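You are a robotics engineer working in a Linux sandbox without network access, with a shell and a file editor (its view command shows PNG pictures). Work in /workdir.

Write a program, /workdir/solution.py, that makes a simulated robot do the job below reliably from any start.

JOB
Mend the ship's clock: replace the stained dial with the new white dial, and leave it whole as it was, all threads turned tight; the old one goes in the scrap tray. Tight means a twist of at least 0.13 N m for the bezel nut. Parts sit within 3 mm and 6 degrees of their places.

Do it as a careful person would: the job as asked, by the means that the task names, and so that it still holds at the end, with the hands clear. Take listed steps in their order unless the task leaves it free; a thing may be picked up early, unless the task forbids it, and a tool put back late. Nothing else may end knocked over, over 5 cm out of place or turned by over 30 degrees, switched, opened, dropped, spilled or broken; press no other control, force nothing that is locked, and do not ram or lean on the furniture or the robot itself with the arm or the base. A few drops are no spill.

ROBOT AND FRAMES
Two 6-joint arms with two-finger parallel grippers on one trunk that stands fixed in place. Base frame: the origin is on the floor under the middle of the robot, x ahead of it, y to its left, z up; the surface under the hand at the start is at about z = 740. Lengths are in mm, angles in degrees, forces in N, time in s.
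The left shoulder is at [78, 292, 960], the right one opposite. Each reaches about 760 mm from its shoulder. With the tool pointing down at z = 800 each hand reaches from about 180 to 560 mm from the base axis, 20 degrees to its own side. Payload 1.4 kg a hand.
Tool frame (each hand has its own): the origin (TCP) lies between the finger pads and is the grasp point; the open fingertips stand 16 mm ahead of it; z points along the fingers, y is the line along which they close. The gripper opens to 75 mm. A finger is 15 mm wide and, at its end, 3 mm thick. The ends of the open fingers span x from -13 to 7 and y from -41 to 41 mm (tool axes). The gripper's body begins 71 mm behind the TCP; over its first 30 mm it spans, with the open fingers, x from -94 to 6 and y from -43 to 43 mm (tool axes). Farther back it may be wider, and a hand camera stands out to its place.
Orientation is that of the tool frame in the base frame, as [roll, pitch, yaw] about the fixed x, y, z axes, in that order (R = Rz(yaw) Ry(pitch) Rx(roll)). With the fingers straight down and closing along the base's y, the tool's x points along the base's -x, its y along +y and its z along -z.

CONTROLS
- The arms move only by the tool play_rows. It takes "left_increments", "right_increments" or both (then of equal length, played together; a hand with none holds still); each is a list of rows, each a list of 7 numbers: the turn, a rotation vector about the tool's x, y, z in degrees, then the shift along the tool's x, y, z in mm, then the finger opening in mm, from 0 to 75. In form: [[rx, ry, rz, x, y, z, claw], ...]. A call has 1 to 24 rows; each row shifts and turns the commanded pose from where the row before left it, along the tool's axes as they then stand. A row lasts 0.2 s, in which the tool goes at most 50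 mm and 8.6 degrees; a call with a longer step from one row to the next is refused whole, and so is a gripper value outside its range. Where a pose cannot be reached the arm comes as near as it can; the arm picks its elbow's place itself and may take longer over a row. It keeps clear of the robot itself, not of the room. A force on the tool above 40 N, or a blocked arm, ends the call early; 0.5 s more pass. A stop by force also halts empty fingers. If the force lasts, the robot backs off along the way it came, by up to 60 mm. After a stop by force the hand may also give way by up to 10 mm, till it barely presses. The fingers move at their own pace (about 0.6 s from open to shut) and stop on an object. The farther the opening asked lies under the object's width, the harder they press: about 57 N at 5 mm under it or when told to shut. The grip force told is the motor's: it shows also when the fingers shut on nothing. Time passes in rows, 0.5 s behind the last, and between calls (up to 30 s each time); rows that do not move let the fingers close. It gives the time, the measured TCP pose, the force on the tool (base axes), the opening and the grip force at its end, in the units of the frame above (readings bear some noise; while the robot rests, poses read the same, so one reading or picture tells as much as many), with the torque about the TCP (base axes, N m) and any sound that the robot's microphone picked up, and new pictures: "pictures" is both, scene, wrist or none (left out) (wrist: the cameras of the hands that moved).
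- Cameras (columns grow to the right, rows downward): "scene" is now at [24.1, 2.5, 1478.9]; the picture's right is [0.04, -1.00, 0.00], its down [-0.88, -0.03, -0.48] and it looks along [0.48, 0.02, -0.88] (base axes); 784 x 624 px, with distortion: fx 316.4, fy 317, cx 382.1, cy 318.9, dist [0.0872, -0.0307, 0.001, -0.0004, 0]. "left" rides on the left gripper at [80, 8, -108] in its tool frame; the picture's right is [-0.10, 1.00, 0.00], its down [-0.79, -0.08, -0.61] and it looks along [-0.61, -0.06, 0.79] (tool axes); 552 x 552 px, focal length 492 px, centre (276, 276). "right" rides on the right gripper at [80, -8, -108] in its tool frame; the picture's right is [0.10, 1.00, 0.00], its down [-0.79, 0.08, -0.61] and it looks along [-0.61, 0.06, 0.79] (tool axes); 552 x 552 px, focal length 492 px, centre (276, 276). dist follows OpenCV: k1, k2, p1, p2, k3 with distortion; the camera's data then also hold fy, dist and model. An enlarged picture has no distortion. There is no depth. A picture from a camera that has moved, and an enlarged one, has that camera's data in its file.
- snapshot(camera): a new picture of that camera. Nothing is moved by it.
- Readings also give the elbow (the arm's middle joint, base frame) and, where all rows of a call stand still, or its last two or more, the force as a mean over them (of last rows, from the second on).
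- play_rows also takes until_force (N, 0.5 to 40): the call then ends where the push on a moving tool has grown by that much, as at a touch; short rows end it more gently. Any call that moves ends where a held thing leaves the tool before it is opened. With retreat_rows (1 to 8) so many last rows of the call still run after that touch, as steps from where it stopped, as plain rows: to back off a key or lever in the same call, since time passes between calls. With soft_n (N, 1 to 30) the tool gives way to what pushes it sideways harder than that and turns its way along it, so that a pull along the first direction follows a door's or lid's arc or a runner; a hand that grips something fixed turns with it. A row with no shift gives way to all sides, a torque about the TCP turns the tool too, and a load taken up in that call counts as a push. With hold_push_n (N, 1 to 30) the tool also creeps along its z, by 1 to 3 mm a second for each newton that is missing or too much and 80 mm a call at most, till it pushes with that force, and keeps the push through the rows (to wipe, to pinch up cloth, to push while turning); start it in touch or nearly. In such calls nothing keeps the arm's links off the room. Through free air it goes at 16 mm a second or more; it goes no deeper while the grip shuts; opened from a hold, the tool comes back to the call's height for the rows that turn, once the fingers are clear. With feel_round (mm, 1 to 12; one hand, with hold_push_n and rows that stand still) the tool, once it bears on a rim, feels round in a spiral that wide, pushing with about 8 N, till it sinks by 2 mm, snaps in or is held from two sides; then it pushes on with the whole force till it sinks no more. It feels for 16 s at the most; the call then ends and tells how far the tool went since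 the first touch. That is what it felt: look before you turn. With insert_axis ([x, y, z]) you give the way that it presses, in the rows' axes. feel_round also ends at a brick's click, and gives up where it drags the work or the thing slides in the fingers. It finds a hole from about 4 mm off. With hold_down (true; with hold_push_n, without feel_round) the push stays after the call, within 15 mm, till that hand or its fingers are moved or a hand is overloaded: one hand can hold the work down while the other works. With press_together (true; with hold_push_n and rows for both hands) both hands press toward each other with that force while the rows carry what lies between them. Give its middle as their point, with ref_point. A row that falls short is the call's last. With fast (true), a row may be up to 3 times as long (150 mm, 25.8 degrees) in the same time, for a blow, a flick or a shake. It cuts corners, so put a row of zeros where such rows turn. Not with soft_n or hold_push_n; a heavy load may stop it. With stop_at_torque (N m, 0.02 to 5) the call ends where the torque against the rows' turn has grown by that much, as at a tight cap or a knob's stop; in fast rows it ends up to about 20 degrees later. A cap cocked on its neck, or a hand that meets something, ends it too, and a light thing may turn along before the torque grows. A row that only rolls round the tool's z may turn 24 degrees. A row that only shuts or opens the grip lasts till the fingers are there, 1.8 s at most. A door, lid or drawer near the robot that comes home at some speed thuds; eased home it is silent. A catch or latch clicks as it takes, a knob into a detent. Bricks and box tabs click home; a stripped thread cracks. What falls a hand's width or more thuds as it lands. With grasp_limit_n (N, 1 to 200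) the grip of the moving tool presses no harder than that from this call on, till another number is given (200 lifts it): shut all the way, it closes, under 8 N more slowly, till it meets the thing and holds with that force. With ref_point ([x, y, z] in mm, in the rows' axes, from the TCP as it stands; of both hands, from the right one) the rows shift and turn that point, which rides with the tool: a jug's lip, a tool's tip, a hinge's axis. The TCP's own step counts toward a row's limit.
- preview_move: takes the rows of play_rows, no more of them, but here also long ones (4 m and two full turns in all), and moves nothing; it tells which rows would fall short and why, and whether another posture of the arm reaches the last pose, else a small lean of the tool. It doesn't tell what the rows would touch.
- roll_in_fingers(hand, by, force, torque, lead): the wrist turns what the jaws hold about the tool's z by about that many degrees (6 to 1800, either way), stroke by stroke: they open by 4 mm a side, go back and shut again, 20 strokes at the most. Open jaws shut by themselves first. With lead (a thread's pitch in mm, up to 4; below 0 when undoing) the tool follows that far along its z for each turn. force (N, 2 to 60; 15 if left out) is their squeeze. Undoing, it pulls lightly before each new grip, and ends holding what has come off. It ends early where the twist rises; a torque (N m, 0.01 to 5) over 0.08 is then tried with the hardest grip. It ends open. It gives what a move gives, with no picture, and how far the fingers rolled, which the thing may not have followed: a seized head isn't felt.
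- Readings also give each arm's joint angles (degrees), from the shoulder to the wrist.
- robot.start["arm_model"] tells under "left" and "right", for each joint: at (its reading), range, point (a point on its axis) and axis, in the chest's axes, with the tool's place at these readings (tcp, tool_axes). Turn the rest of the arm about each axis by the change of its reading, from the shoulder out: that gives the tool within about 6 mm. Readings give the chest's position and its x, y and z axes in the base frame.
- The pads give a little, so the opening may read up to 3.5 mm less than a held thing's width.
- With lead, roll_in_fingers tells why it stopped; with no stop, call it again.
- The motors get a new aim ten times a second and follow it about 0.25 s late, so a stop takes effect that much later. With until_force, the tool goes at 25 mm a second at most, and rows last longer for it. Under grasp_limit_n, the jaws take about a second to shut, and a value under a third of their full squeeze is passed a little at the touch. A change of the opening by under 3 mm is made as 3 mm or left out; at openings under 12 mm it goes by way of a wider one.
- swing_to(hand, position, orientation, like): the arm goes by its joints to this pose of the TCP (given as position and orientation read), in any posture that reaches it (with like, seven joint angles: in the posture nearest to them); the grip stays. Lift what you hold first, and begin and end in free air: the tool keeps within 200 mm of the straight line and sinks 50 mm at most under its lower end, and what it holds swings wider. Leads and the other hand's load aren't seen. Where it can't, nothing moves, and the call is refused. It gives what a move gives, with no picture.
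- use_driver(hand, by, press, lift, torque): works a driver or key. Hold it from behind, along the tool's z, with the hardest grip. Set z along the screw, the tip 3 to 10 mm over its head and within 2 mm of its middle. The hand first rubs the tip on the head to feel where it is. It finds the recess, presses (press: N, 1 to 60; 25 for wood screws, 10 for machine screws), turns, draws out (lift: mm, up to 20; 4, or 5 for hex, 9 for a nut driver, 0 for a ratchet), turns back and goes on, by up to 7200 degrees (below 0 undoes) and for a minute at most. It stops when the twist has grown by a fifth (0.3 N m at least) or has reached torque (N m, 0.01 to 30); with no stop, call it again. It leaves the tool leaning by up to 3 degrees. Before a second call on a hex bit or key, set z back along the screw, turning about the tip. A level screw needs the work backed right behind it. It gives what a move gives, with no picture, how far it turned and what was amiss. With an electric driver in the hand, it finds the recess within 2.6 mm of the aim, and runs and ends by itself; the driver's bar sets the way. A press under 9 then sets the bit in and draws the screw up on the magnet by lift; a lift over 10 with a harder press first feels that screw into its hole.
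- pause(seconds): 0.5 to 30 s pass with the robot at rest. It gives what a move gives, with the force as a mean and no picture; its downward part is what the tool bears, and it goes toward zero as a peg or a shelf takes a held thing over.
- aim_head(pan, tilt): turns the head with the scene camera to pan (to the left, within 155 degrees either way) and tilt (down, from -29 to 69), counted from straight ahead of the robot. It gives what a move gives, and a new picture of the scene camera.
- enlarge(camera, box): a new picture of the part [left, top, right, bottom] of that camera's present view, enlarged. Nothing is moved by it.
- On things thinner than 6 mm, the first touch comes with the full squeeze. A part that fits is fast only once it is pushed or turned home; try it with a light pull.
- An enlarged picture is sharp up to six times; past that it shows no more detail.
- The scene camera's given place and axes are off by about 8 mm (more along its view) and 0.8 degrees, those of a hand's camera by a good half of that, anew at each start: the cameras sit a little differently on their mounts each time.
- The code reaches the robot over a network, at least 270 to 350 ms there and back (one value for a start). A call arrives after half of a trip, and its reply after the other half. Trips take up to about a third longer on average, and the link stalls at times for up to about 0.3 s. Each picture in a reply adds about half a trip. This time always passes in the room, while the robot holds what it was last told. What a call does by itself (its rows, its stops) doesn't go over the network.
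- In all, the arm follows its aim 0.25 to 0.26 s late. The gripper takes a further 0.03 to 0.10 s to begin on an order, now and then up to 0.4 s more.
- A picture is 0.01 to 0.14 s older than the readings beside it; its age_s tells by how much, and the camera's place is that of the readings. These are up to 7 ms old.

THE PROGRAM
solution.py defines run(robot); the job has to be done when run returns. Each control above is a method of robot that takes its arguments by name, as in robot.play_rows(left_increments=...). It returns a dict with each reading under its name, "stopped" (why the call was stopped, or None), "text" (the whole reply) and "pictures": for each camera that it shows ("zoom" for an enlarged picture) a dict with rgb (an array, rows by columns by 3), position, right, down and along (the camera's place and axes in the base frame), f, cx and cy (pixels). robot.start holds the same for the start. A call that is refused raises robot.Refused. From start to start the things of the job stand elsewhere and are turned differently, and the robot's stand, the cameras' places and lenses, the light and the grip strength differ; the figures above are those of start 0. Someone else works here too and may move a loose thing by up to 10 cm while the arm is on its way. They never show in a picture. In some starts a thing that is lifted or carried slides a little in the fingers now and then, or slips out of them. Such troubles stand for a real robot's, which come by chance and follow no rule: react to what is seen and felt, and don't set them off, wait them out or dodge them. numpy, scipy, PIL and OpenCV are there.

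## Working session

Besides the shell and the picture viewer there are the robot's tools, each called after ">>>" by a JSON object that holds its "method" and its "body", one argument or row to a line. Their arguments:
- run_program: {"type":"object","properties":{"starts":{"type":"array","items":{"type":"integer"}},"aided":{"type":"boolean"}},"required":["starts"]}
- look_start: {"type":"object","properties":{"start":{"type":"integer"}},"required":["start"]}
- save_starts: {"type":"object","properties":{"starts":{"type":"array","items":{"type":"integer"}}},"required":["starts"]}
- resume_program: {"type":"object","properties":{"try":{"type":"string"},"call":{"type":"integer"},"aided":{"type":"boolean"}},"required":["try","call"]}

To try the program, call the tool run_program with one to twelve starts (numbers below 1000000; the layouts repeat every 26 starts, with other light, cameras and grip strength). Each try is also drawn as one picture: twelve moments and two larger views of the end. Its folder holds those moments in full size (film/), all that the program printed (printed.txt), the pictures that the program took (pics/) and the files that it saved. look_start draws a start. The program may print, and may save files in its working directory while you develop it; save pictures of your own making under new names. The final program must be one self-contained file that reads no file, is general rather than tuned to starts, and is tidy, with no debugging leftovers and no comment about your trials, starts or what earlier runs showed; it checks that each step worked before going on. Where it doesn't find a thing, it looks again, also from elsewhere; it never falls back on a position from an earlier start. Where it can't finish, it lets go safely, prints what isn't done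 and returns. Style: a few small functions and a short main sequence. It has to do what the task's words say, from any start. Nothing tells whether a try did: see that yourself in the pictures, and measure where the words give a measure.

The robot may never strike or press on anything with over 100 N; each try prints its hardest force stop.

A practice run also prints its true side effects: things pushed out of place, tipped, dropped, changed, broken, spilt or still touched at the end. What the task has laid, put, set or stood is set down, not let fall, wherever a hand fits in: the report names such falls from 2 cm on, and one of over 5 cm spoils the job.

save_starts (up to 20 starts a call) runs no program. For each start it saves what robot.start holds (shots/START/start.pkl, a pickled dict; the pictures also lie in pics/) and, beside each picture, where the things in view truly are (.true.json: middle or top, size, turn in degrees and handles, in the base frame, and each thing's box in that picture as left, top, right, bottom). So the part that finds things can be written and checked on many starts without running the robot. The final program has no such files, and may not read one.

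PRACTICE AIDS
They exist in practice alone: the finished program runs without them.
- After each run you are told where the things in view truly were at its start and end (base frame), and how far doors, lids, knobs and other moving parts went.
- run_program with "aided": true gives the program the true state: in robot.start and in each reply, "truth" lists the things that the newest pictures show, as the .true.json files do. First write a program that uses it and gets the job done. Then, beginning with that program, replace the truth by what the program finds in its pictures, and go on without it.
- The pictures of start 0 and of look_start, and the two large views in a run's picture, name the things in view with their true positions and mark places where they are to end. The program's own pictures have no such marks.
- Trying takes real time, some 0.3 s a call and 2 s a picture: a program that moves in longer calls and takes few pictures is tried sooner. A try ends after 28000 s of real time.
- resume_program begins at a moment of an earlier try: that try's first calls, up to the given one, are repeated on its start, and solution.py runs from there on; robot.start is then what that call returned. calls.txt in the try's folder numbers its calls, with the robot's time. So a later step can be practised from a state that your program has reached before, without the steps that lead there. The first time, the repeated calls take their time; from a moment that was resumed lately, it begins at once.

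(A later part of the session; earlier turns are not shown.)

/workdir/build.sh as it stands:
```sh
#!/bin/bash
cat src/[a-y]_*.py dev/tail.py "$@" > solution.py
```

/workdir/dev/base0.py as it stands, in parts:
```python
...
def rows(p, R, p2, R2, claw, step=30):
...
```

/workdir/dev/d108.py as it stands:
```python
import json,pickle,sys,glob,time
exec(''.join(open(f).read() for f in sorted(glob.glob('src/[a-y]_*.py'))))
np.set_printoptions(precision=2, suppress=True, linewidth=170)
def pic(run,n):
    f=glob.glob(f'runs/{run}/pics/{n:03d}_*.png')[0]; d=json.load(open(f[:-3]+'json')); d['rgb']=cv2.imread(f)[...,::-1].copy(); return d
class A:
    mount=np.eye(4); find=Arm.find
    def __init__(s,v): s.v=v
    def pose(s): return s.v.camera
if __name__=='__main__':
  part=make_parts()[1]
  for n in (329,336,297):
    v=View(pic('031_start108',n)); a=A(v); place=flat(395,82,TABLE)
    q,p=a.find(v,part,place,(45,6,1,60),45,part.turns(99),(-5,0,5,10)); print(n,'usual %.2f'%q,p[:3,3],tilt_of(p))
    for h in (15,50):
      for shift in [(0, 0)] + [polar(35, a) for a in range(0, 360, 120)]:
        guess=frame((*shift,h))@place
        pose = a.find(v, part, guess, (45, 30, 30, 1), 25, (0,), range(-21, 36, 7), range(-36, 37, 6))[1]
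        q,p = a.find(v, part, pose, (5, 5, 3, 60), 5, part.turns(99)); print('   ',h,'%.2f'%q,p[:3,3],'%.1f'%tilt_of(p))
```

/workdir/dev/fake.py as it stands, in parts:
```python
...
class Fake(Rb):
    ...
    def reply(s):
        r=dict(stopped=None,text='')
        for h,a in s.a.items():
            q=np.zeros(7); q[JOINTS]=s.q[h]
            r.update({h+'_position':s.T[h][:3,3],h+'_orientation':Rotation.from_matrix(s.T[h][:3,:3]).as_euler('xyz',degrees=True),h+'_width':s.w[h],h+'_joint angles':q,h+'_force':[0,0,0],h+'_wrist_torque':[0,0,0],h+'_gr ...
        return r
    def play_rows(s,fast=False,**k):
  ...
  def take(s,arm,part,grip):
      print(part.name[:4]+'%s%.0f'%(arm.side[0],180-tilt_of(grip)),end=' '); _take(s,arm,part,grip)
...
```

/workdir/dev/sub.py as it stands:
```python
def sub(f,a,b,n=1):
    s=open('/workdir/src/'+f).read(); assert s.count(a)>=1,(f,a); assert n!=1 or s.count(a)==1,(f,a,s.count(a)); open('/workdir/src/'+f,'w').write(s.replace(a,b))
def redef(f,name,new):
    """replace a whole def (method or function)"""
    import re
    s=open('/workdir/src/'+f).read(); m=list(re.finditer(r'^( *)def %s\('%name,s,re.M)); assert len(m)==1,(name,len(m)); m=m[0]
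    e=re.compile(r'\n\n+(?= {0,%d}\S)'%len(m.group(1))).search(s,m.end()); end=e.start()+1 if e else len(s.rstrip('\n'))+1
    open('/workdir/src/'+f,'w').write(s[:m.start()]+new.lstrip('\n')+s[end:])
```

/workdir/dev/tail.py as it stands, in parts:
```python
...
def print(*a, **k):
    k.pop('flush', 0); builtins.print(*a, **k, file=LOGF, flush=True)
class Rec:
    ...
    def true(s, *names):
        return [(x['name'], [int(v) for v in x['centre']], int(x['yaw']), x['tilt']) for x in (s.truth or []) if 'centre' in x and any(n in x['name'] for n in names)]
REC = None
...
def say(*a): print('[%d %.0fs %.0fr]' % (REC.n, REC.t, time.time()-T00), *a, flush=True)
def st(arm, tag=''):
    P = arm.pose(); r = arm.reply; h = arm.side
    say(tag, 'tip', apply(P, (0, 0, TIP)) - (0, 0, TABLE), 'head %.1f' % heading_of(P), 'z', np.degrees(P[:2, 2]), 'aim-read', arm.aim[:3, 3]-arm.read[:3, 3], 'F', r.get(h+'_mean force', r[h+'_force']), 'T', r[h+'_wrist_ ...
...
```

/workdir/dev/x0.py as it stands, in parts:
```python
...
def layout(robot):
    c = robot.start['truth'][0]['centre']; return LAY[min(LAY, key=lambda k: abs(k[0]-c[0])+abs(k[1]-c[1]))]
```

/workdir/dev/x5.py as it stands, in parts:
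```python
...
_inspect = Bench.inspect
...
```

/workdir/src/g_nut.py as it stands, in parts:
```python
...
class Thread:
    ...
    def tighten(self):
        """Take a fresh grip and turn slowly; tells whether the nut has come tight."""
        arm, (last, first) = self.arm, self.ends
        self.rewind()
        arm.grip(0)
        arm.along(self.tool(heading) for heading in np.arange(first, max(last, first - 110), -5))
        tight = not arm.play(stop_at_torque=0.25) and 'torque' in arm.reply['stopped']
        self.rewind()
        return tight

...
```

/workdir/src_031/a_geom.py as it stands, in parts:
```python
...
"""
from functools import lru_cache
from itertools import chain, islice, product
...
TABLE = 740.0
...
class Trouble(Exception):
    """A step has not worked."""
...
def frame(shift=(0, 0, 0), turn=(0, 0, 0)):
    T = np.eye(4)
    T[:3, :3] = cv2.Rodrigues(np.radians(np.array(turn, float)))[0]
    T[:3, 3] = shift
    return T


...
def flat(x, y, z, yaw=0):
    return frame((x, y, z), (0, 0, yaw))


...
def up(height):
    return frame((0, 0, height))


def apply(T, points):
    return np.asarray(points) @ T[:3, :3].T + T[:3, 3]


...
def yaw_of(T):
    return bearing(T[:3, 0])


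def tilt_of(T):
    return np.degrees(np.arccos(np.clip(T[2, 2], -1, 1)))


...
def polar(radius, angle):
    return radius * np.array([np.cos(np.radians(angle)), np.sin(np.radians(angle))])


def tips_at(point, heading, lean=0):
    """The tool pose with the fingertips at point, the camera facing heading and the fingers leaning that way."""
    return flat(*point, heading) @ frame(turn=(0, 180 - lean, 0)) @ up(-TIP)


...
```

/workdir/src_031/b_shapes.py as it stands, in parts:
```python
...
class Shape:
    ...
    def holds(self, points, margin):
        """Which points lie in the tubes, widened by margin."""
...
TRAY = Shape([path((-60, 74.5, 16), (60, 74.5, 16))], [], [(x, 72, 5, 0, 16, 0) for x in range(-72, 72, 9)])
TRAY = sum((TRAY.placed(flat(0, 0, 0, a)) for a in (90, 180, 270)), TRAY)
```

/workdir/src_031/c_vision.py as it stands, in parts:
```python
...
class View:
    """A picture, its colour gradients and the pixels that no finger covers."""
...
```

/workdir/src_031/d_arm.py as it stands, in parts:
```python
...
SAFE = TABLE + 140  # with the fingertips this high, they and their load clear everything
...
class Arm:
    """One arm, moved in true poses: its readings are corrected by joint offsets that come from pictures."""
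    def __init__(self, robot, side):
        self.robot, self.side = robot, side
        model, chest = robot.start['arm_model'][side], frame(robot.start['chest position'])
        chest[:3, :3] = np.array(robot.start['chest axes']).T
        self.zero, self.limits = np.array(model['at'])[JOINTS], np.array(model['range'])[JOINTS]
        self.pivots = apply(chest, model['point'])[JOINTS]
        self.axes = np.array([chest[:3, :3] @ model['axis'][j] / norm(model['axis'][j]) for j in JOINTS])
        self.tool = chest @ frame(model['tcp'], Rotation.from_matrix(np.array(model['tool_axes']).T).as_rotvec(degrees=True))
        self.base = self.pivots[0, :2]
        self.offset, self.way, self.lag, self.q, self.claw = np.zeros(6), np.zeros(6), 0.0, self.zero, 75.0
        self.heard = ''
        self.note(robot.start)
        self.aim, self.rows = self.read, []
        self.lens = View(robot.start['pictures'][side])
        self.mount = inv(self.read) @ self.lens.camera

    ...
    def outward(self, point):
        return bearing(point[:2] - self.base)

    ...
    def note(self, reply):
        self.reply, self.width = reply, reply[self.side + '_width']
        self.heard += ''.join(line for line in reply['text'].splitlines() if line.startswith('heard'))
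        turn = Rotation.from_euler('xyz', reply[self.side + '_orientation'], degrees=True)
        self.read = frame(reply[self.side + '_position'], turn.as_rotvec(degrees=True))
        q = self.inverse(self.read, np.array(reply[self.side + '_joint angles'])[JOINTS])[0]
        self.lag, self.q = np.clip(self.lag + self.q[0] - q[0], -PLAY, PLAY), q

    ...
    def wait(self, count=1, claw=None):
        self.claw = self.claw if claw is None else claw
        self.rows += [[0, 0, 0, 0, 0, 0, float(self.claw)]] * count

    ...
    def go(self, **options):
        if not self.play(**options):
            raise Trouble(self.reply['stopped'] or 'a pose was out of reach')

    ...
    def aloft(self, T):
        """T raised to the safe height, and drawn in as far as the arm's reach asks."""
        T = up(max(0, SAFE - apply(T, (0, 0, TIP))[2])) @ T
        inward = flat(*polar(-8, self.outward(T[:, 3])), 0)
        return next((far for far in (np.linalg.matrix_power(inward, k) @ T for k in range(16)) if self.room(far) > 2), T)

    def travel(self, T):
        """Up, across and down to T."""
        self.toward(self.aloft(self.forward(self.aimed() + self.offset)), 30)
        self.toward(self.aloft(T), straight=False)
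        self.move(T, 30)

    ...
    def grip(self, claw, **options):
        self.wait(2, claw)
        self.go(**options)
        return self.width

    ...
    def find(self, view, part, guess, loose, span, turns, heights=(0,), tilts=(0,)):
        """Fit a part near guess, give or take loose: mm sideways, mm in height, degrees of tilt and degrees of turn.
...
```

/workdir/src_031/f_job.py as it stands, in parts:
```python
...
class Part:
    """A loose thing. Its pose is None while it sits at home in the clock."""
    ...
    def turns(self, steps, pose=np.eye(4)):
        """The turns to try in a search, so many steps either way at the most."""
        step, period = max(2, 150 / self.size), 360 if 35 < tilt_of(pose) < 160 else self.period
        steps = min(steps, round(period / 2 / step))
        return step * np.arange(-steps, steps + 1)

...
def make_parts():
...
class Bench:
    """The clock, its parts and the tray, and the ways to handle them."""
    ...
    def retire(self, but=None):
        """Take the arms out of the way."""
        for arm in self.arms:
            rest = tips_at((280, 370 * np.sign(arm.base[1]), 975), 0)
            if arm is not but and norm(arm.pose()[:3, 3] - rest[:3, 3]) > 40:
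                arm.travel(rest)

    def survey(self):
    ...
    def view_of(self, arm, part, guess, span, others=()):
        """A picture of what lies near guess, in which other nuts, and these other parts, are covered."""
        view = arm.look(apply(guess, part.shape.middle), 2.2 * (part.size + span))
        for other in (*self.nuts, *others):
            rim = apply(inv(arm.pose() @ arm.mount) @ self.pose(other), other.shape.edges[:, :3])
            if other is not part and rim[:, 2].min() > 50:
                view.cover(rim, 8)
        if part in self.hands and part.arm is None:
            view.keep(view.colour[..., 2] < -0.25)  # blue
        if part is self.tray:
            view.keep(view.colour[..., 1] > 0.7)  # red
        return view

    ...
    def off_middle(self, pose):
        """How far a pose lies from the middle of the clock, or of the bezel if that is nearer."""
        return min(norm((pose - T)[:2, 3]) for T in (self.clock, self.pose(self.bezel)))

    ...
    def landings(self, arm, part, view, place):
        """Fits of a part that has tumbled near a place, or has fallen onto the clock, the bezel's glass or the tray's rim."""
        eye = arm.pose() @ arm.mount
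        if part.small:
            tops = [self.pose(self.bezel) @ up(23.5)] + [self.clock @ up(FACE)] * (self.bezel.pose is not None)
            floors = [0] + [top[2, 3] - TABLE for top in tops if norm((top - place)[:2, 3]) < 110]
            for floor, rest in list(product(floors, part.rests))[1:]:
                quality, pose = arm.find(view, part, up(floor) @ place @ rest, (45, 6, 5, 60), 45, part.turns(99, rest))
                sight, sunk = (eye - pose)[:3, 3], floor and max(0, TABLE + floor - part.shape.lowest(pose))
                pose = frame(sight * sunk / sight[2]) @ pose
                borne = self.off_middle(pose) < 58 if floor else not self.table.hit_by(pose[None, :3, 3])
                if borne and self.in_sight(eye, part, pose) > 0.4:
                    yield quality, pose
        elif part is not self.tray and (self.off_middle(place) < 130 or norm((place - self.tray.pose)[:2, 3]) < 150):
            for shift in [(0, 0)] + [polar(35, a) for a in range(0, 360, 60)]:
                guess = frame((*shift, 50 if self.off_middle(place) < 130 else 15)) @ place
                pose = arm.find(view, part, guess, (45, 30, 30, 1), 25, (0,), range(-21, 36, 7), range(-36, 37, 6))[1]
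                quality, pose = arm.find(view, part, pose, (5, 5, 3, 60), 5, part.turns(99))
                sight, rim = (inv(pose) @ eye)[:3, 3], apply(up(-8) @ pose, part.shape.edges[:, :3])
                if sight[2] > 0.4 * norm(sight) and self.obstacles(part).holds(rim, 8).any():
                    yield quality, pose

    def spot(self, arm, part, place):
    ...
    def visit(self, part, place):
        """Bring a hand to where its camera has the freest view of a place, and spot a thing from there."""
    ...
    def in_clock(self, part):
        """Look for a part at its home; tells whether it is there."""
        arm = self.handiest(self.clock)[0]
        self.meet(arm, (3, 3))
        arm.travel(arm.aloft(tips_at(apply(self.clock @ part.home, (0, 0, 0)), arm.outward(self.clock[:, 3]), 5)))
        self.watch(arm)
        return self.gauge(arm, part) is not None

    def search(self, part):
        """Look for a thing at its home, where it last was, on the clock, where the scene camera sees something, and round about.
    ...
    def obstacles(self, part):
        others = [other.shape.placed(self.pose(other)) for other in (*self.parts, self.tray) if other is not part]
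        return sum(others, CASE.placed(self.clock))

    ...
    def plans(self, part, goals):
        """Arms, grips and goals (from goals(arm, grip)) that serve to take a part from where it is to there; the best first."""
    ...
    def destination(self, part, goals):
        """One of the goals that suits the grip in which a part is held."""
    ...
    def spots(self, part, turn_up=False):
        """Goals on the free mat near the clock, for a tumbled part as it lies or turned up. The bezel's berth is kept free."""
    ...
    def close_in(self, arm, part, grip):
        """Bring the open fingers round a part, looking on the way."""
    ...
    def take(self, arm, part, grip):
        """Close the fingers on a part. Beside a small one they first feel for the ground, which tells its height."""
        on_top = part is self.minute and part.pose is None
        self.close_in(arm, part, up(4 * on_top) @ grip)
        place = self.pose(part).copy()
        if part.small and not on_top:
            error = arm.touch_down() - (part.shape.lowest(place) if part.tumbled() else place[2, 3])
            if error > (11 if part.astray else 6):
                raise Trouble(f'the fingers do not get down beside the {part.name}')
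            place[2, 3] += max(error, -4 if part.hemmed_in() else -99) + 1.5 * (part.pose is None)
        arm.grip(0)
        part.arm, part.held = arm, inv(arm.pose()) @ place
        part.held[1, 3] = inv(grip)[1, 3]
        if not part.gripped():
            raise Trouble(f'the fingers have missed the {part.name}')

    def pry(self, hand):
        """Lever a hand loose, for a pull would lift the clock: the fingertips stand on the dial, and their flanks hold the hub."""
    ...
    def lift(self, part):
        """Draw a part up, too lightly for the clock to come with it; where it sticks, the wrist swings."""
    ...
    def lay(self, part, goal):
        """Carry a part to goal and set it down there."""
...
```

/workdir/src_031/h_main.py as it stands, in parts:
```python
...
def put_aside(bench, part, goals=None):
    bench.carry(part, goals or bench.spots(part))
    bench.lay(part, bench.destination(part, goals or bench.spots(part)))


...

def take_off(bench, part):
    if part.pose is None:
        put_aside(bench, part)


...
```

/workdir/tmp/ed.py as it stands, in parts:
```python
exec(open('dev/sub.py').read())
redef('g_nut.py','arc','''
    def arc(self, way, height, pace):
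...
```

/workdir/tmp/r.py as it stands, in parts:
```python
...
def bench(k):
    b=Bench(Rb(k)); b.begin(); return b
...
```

View /workdir/tmp/a.png

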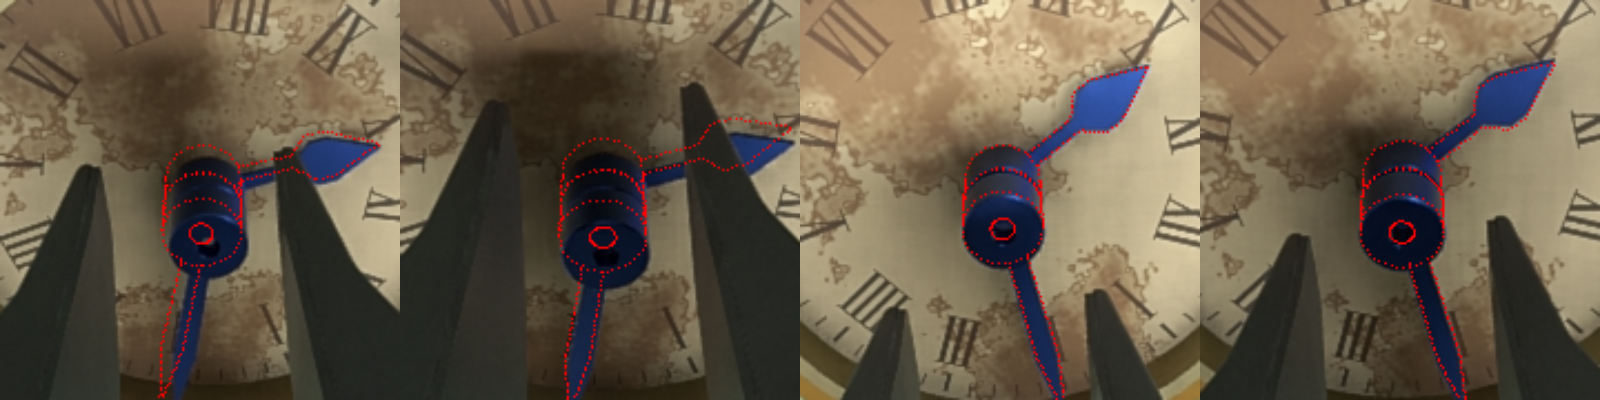

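```bash
cd /workdir && cat > tmp/e.py <<'E'
exec(open('dev/sub.py').read())
A,D,F,G,H=['src/'+n for n in ('a_geom.py','d_arm.py','f_job.py','g_nut.py','h_main.py')]
sub(A,"from functools import lru_cache","import re\nfrom functools import lru_cache")
sub(D,"        self.heard = ''\n","        self.heard, self.adrift = '', False  # adrift: the aim is only roughly what the robot takes it to be\n")
redef(D,'play','''    def take_back(self, rows):
        for row in reversed(rows):
            self.aim = self.aim @ inv(frame(row[3:6], row[:3]))

    def play(self, **options):
        """Play the rows that have been added; tells whether they all ran."""
        rows, self.rows = self.rows, []
        for first in range(0, len(rows), 24):
            try:
                self.note(self.robot.play_rows(**{self.side + '_increments': rows[first:first + 24]}, **options))
            except self.robot.Refused as refusal:
                self.take_back(rows[first:])
                raise Trouble(refusal) from None
            if self.reply['stopped']:
                self.aim, self.adrift = self.read, False
                return False
            if short := re.search(r'out of reach.*?row (\\d+)', self.reply['text']):
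                last = first + int(short[1]) - 1
                self.take_back([np.divide(rows[last], 2), *rows[last + 1:]])
                self.adrift = True
                return False
        return True

    def agree(self):
        """In free air: tell the robot the aim outright."""
        turn = Rotation.from_matrix(self.aim[:3, :3]).as_euler('xyz', degrees=True)
        try:
            self.note(self.robot.swing_to(hand=self.side, position=self.aim[:3, 3].tolist(), orientation=turn.tolist(),
                                          like=self.reply[self.side + '_joint angles']))
        except self.robot.Refused as refusal:
            raise Trouble(refusal) from None
        self.adrift = False
''')
sub(F,"""            if arm is not but and norm(arm.pose()[:3, 3] - rest[:3, 3]) > 40:
                arm.travel(rest)
""","""            if arm.adrift or (arm is not but and norm(arm.pose()[:3, 3] - rest[:3, 3]) > 40):
                arm.travel(rest)
            if arm.adrift:
                arm.agree()
""")
sub(G,"'torque' in arm.reply['stopped']","'torque' in str(arm.reply['stopped'])")
sub(F,"for other in (*self.nuts, *others):","for other in (*self.nuts * part.small, *others):")
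sub(F,"in which other nuts, and these other parts, are covered.","in which these other parts are covered, and so are nuts near a small one.")
sub(F,"""        elif part is not self.tray and (self.off_middle(place) < 130 or norm((place - self.tray.pose)[:2, 3]) < 150):
            for shift in [(0, 0)] + [polar(35, a) for a in range(0, 360, 60)]:
                guess = frame((*shift, 50 if self.off_middle(place) < 130 else 15)) @ place
                pose = arm.find(view, part, guess, (45, 30, 30, 1), 25, (0,), range(-21, 36, 7), range(-36, 37, 6))[1]
                quality, pose = arm.find(view, part, pose, (5, 5, 3, 60), 5, part.turns(99))
                sight, rim = (inv(pose) @ eye)[:3, 3], apply(up(-8) @ pose, part.shape.edges[:, :3])
                if sight[2] > 0.4 * norm(sight) and self.obstacles(part).holds(rim, 8).any():
                    yield quality, pose
""","""        elif part is not self.tray and self.obstacles(part).holds(apply(place, (0, 0, 1)), 85):
            shifts = [(0, 0)] + [polar(35, a) for a in range(0, 360, 60)]
            for shift, height in product(shifts, (15, 55) if self.off_middle(place) < 130 else (15,)):
                pose = frame((*shift, height)) @ place
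                pose = arm.find(view, part, pose, (45, 30, 30, 1), 25, (0,), range(-21, 29, 7), range(-36, 37, 6))[1]
                pose = arm.find(view, part, pose, (8, 8, 8, 1), 6, (0,), range(-6, 7, 3), range(-8, 9, 4))[1]
                quality, pose = arm.find(view, part, pose, (5, 5, 3, 60), 5, part.turns(99))
                sight, edges = (inv(pose) @ eye)[:3, 3], part.shape.edges[::4, :3]
                underside = apply(pose, np.vstack([edges * (share, share, 0) for share in (0.4, 0.7, 1)]))
                if sight[2] > 0.4 * norm(sight) and self.obstacles(part).holds(np.linspace(underside, underside - (0, 0, 12), 5), 8).any():
                    yield quality, pose
""")
sub(F,"Fits of a part that has tumbled near a place, or has fallen onto the clock, the bezel's glass or the tray's rim.","Fits of a part that has tumbled near a place, or has fallen onto something there.")
sub(F,"""        on_top = part is self.minute and part.pose is None
        self.close_in(arm, part, up(4 * on_top) @ grip)
        place = self.pose(part).copy()
""","""        on_top = part is self.minute and norm((self.pose(part) - self.pose(self.hour))[:2, 3]) < 8
        for _ in range(3):
            self.close_in(arm, part, up(4 * on_top) @ grip)
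            place = self.pose(part).copy()
            if not on_top or (arm.pose() - place @ grip)[2, 3] > 2:  # any lower, the fingers would take the hour hand too
                break
""")
sub(H,"""def take_off(bench, part):
    if part.pose is None:
        put_aside(bench, part)
""","""def unstack(bench, hour, minute):
    \"\"\"Take the minute hand off the hour hand, when the two have come off together.\"\"\"
    for _ in range(4):
        hour.pose = flat(*minute.pose[:2, 3], TABLE, yaw_of(minute.pose @ inv(minute.home) @ hour.home))
        put_aside(bench, minute)
        if bench.visit(hour, hour.pose):
            return
    raise Trouble('the hour hand is not in its place')


def take_off(bench, part):
    if part is bench.hour and part.pose is None and not bench.in_clock(part):
        unstack(bench, *bench.hands)
    if part.pose is None:
        put_aside(bench, part)
""")
E
python tmp/e.py && git diff --stat 2>/dev/null; diff -r src_031 src | wc -l; ./build.sh dev/x0.py dev/x2.py && python dev/fake.py 16 6; cat dev/x7.py
```

```text
0
== 16 bezel0 minul8 hourl0 stair24 whitl0 hourl0 minul8 bezel0 bezel24 bezel16 bezel0   calls 288 pics 182 sim 938 cpu 64
== 6 bezel0 minul0 hourr0 stair0 whitl0 hourr0 minul0 bezel0 bezer0 bezel0 bezel0   calls 308 pics 185 sim 969 cpu 24
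def drop(b, part, xy, rng):
    arm = part.arm; way = rng.uniform(0, 360)
    head = arm.outward(xy); off = apply(tips_at((0, 0, 0), head, 0) @ part.held, (0, 0, 0))[:2]
    arm.travel(arm.aloft(tips_at((*(xy - off - polar(15, way)), SAFE), head, 0)))
    arm.toward(arm.aloft(tips_at((*(xy - off - polar(8, way)), SAFE), head, 0)), 8); arm.claw = part.opening
    arm.toward(arm.aloft(tips_at((*(xy - off + polar(15, way)), SAFE), head, 0)), 8); arm.wait(4); arm.play()
    say('DROPPED', part.name, xy); raise Trouble('dropped on purpose')
def far(b):
    nuts = sorted(b.nuts, key=lambda n: -min(norm(a.base - b.pose(n)[:2, 3]) for a in b.arms))
    def seat_only(b, nut):
        def goals(arm, grip): return turned(b.clock @ up(THREAD) @ nut.home, arm, grip)
        if nut.pose is not None:
            nut.out = THREAD; fetch(b, nut, goals); b.seat(nut, inv(b.clock) @ b.destination(nut, goals))
    for nut in (nuts[0], nuts[0], nuts[0], nuts[1], nuts[0]):
        if REC.n > 230: break
        attempt(b, unscrew, nut); attempt(b, seat_only, nut)
    attempt(b, screw_on, nuts[0])
def drops(b, k):
    rng = np.random.default_rng(k); nut = b.nuts[k % 3]; attempt(b, unscrew, nut)
    while REC.n < 230:
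        todo = [b.clock[:2, 3] + polar(rng.uniform(55, 115), rng.uniform(0, 360))]
        def dropper(b, nut):
            if todo:
                xy = todo.pop(); xy[0] = max(xy[0], 215); b.carry(nut, b.spots(nut)); drop(b, nut, xy, rng)
        attempt(b, dropper, nut)
def flip(b, limit):
    for step, part in job(b)[:4]: attempt(b, step, part)
    bezel = b.bezel; twin = Part('bezel', BEZEL, 80, 120, rise=20, width=18); twin.pose = bezel.pose
    course = [(71, 25), (71, 138)] + [(80 - x, z) for z, x in polar(134, np.arange(0, 88, 6)).T]
    ways = [(arm, [tips_at((*polar(x, a), z), a) for x, z in course]) for arm in b.arms for a in POST_ANGLES]
    ways = [(arm, tools) for arm, tools in ways if all(b.allows(arm, bezel, twin.pose @ tool, -3) for tool in tools)]
    arm, tools = min(ways, key=lambda way: strain(way[0], twin.pose @ way[1][0]))
    b.close_in(arm, twin, tools[0]); arm.grip(0, grasp_limit_n=limit); st(arm, 'gripped')
    for i, tool in enumerate(tools[1:]):
        arm.toward(twin.pose @ tool, 8)
        if i in (0, 5, 10, 15): arm.play(); arm.look(); st(arm, 'flip'); tr('glazed')
    arm.part_from(twin.opening); arm.grip(75, grasp_limit_n=200); arm.look(); tr('glazed')
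    todo = [1]
    def once(b, p):
        if todo: todo.pop(); raise Trouble('flipped on purpose')
    attempt(b, once, bezel); tr('glazed')
def main(robot):
    k = layout(robot); b = setup(robot)
    try:
        if k in (1, 16, 17, 13): far(b)
        elif k in (9, 3, 5): flip(b, {9: 8, 3: 4, 5: 14}[k])
        else: drops(b, k)
        say('ALL DONE'); builtins.print('ALL DONE')
    except Trouble as e: say('GAVE UP', e); builtins.print('GAVE UP', e); b.let_go()Traceback (most recent call last):
  File "/workdir/tmp/e.py", line 3, in <module>
    sub(A,"from functools import lru_cache","import re\nfrom functools import lru_cache")
    ~~~^^^^^^^^^^^^^^^^^^^^^^^^^^^^^^^^^^^^^^^^^^^^^^^^^^^^^^^^^^^^^^^^^^^^^^^^^^^^^^^^^^
  File "<string>", line 2, in sub
FileNotFoundError: [Errno 2] No such file or directory: '/workdir/src/src/a_geom.py'
```

```bash
cd /workdir && cat dev/sub.py; sed -i "s/\['src\/'+n for n in/[n for n in/" tmp/e.py && python tmp/e.py && diff -r src_031 src | wc -l; grep -n "def take_back" -B3 -A40 src/d_arm.py | sed -n 1,50p
```

```text
def sub(f,a,b,n=1):
    s=open('/workdir/src/'+f).read(); assert s.count(a)>=1,(f,a); assert n!=1 or s.count(a)==1,(f,a,s.count(a)); open('/workdir/src/'+f,'w').write(s.replace(a,b))
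def redef(f,name,new):
    """replace a whole def (method or function)"""
    import re
    s=open('/workdir/src/'+f).read(); m=list(re.finditer(r'^( *)def %s\('%name,s,re.M)); assert len(m)==1,(name,len(m)); m=m[0]
    e=re.compile(r'\n\n+(?= {0,%d}\S)'%len(m.group(1))).search(s,m.end()); end=e.start()+1 if e else len(s.rstrip('\n'))+1
    open('/workdir/src/'+f,'w').write(s[:m.start()]+new.lstrip('\n')+s[end:])
110
127-        self.claw = self.claw if claw is None else claw
128-        self.rows += [[0, 0, 0, 0, 0, 0, float(self.claw)]] * count
129-
130:    def take_back(self, rows):
131-        for row in reversed(rows):
132-            self.aim = self.aim @ inv(frame(row[3:6], row[:3]))
133-
134-    def play(self, **options):
135-        """Play the rows that have been added; tells whether they all ran."""
136-        rows, self.rows = self.rows, []
137-        for first in range(0, len(rows), 24):
138-            try:
139-                self.note(self.robot.play_rows(**{self.side + '_increments': rows[first:first + 24]}, **options))
140-            except self.robot.Refused as refusal:
141-                self.take_back(rows[first:])
142-                raise Trouble(refusal) from None
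143-            if self.reply['stopped']:
144-                self.aim, self.adrift = self.read, False
145-                return False
146-            if short := re.search(r'out of reach.*?row (\d+)', self.reply['text']):
147-                last = first + int(short[1]) - 1
148-                self.take_back([np.divide(rows[last], 2), *rows[last + 1:]])
149-                self.adrift = True
150-                return False
151-        return True
152-
153-    def agree(self):
154-        """In free air: tell the robot the aim outright."""
155-        turn = Rotation.from_matrix(self.aim[:3, :3]).as_euler('xyz', degrees=True)
156-        try:
157-            self.note(self.robot.swing_to(hand=self.side, position=self.aim[:3, 3].tolist(), orientation=turn.tolist(),
158-                                          like=self.reply[self.side + '_joint angles']))
159-        except self.robot.Refused as refusal:
160-            raise Trouble(refusal) from None
161-        self.adrift = False
162-
163-    def go(self, **options):
164-        if not self.play(**options):
165-            raise Trouble(self.reply['stopped'] or 'a pose was out of reach')
166-
167-    def move(self, T, speed=25.0):
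168-        self.toward(T, speed)
169-        self.wait()
170-        self.go()
```

```bash
cd /workdir && cat > tmp/e.py <<'E'
exec(open('dev/sub.py').read())
D,F='d_arm.py','f_job.py'
sub(D,"""            if self.reply['stopped']:
                self.aim, self.adrift = self.read, False
                return False
            if short := re.search(r'out of reach.*?row (\\d+)', self.reply['text']):
                last = first + int(short[1]) - 1
                self.take_back([np.divide(rows[last], 2), *rows[last + 1:]])
                self.adrift = True
                return False
""","""            stopped, short = self.reply['stopped'], re.search(r'out of reach.*?row (\\d+)', self.reply['text'])
            if stopped or (short and self.adrift):
                self.aim = self.read
            elif short:
                last = first + int(short[1]) - 1
                self.take_back([np.divide(rows[last], 2), *rows[last + 1:]])
            if stopped or short:
                self.adrift = not stopped
                return False
""")
sub(F,"holds(apply(place, (0, 0, 1)), 85)","holds(apply(place, (0, 0, 5)), 85)")
E
python tmp/e.py; cat > dev/d108c.py <<'E'
__name__='x'
exec(open('dev/d108.py').read())
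b=Bench.__new__(Bench); b.parts=make_parts(); b.tray=Part('scrap tray', TRAY, 105, 90); b.old, b.new, b.hour, b.minute, b.bezel, *b.nuts = b.parts; b.hands=[b.hour,b.minute]
b.clock=flat(324,-9,TABLE,0); b.tray.pose=flat(470,-230,TABLE)
for p in b.parts: p.pose=flat(900,900,TABLE)
b.nuts[0].pose=flat(392,88,TABLE); b.bezel.pose=flat(310,-160,TABLE)
for n,pl in ((332,(324,-9)),(312,(324,-9)),(297,(324,-9)),(301,(350,30)),(317,(310,-160)),(329,(380,100)),(336,(400,70))):
    v=View(pic('031_start108',n)); a=A(v); t=time.time()
    r=sorted(b.landings(a,b.new,v,flat(*pl,TABLE)),key=lambda r:-r[0])[:3]
    print(n,'%.0fs'%(time.time()-t),' | '.join('%.2f %s t%.0f'%(q,p[:3,3].round(),tilt_of(p)) for q,p in r))
E
python dev/d108c.py
```

```text
332 61s 0.45 [315.  -9. 768.] t3 | 0.43 [310. -16. 782.] t3 | 0.43 [310. -16. 782.] t3
312 38s 0.42 [315.  -8. 768.] t3 | 0.42 [315.  -8. 768.] t3 | 0.40 [318.  -6. 777.] t60
297 46s 0.48 [323.  -1. 756.] t3 | 0.48 [323.  -1. 756.] t3 | 0.41 [309.  18. 795.] t11
301 50s 0.68 [385.  79. 753.] t14 | 0.45 [375.  63. 774.] t16 | 0.43 [313.  -8. 771.] t2
317 38s 0.51 [ 300. -185.  756.] t6 | 0.49 [ 300. -185.  791.] t60 | 0.49 [ 301. -185.  755.] t7
329 55s 0.72 [391.  93. 743.] t15 | 0.72 [391.  93. 743.] t15 | 0.72 [391.  93. 743.] t15
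336 49s 0.69 [391.  93. 745.] t15 | 0.69 [391.  93. 745.] t15 | 0.69 [391.  93. 745.] t15
```

```bash
cd /workdir && cat > dev/x8.py <<'E'
ONTO = {4: [('install', 'white dial')], 9: [('install', 'white dial'), ('install', 'bezel')], 12: [('scrap', 'stained dial'), ('install', 'white dial')], 3: [('take_off', 'bezel')], 8: [('install', 'white dial')]}
STACK = (20, 7, 11, 3); PLAN8 = []; TODO8 = []
_inspect8 = Bench.inspect
def inspect(b, part):
    import sys
    _inspect8(b, part) if not PLAN5 else _inspect(b, part)
    if (NOW, part.name) in PLAN8 and sys._getframe(1).f_code.co_name == 'carry':
        PLAN8.remove((NOW, part.name)); rng = np.random.default_rng(REC.n); arm = part.arm
        nut = min(b.nuts, key=lambda n: abs(norm(b.pose(n)[:2, 3] - arm.base) - 380)); xy = b.pose(nut)[:2, 3] + polar(rng.uniform(5, 35), rng.uniform(0, 360))
        head = arm.outward(xy); off = apply(tips_at((0, 0, 0), head, 0) @ part.held, (0, 0, 0))[:2]
        arm.travel(arm.aloft(tips_at((*(xy - off), SAFE), head, 0))); arm.grip(30); arm.wait(4); arm.play()
        say('DROPPED', part.name, xy); raise Trouble('dropped on purpose')
_take_off = take_off
def take_off(b, part):
    if part is b.minute and 'stack' in TODO8:
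        TODO8.remove('stack'); goals = b.spots(part); arm, grip, _ = next(b.plans(part, goals))
        b.pry(b.minute); b.pry(b.hour); b.take(arm, part, up(-7) @ grip); b.lift(part); b.inspect(part); b.lay(part, b.destination(part, goals)); say('STACKED', REC.true('hand'))
    if part is b.hour and part.pose is not None and 'reach' in TODO8 or part is b.bezel and 'reach' in TODO8 and len(TODO8) == 1:
        TODO8.remove('reach'); arm = b.arms[0]; arm.travel(tips_at((330, 250, 900), 0)); arm.rows += [[0, 0, 0, -30, 0, -20, 75.]] * 20
        for r in arm.rows: arm.aim = arm.aim @ frame(r[3:6])
        say('OUT OF REACH on purpose'); arm.go()
    _take_off(b, part)
_agree = Arm.agree
def agree(a): st(a, 'before agree'); _agree(a); st(a, 'after agree')
Arm.agree = agree
_main8 = main
def main(robot):
    k = layout(robot); PLAN8.extend(ONTO.get(k, [])); TODO8.extend(['stack'] * (k in STACK) + ['reach'] * (k in (4, 8)))
    if PLAN8: Bench.inspect = inspect
    _main8(robot)
E
./build.sh dev/x0.py dev/x2.py && python dev/fake.py 6 && ./build.sh dev/x0.py dev/x2.py dev/x5.py dev/x8.py && python -c "import solution" && rm -rf src_034 && cp -r src src_034
```

```text
== 6 bezel0 minul0 hourr0 stair0 whitl0 hourr0 minul0 bezel0 bezer0 bezel0 bezel0   calls 310 pics 188 sim 975 cpu 21
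```

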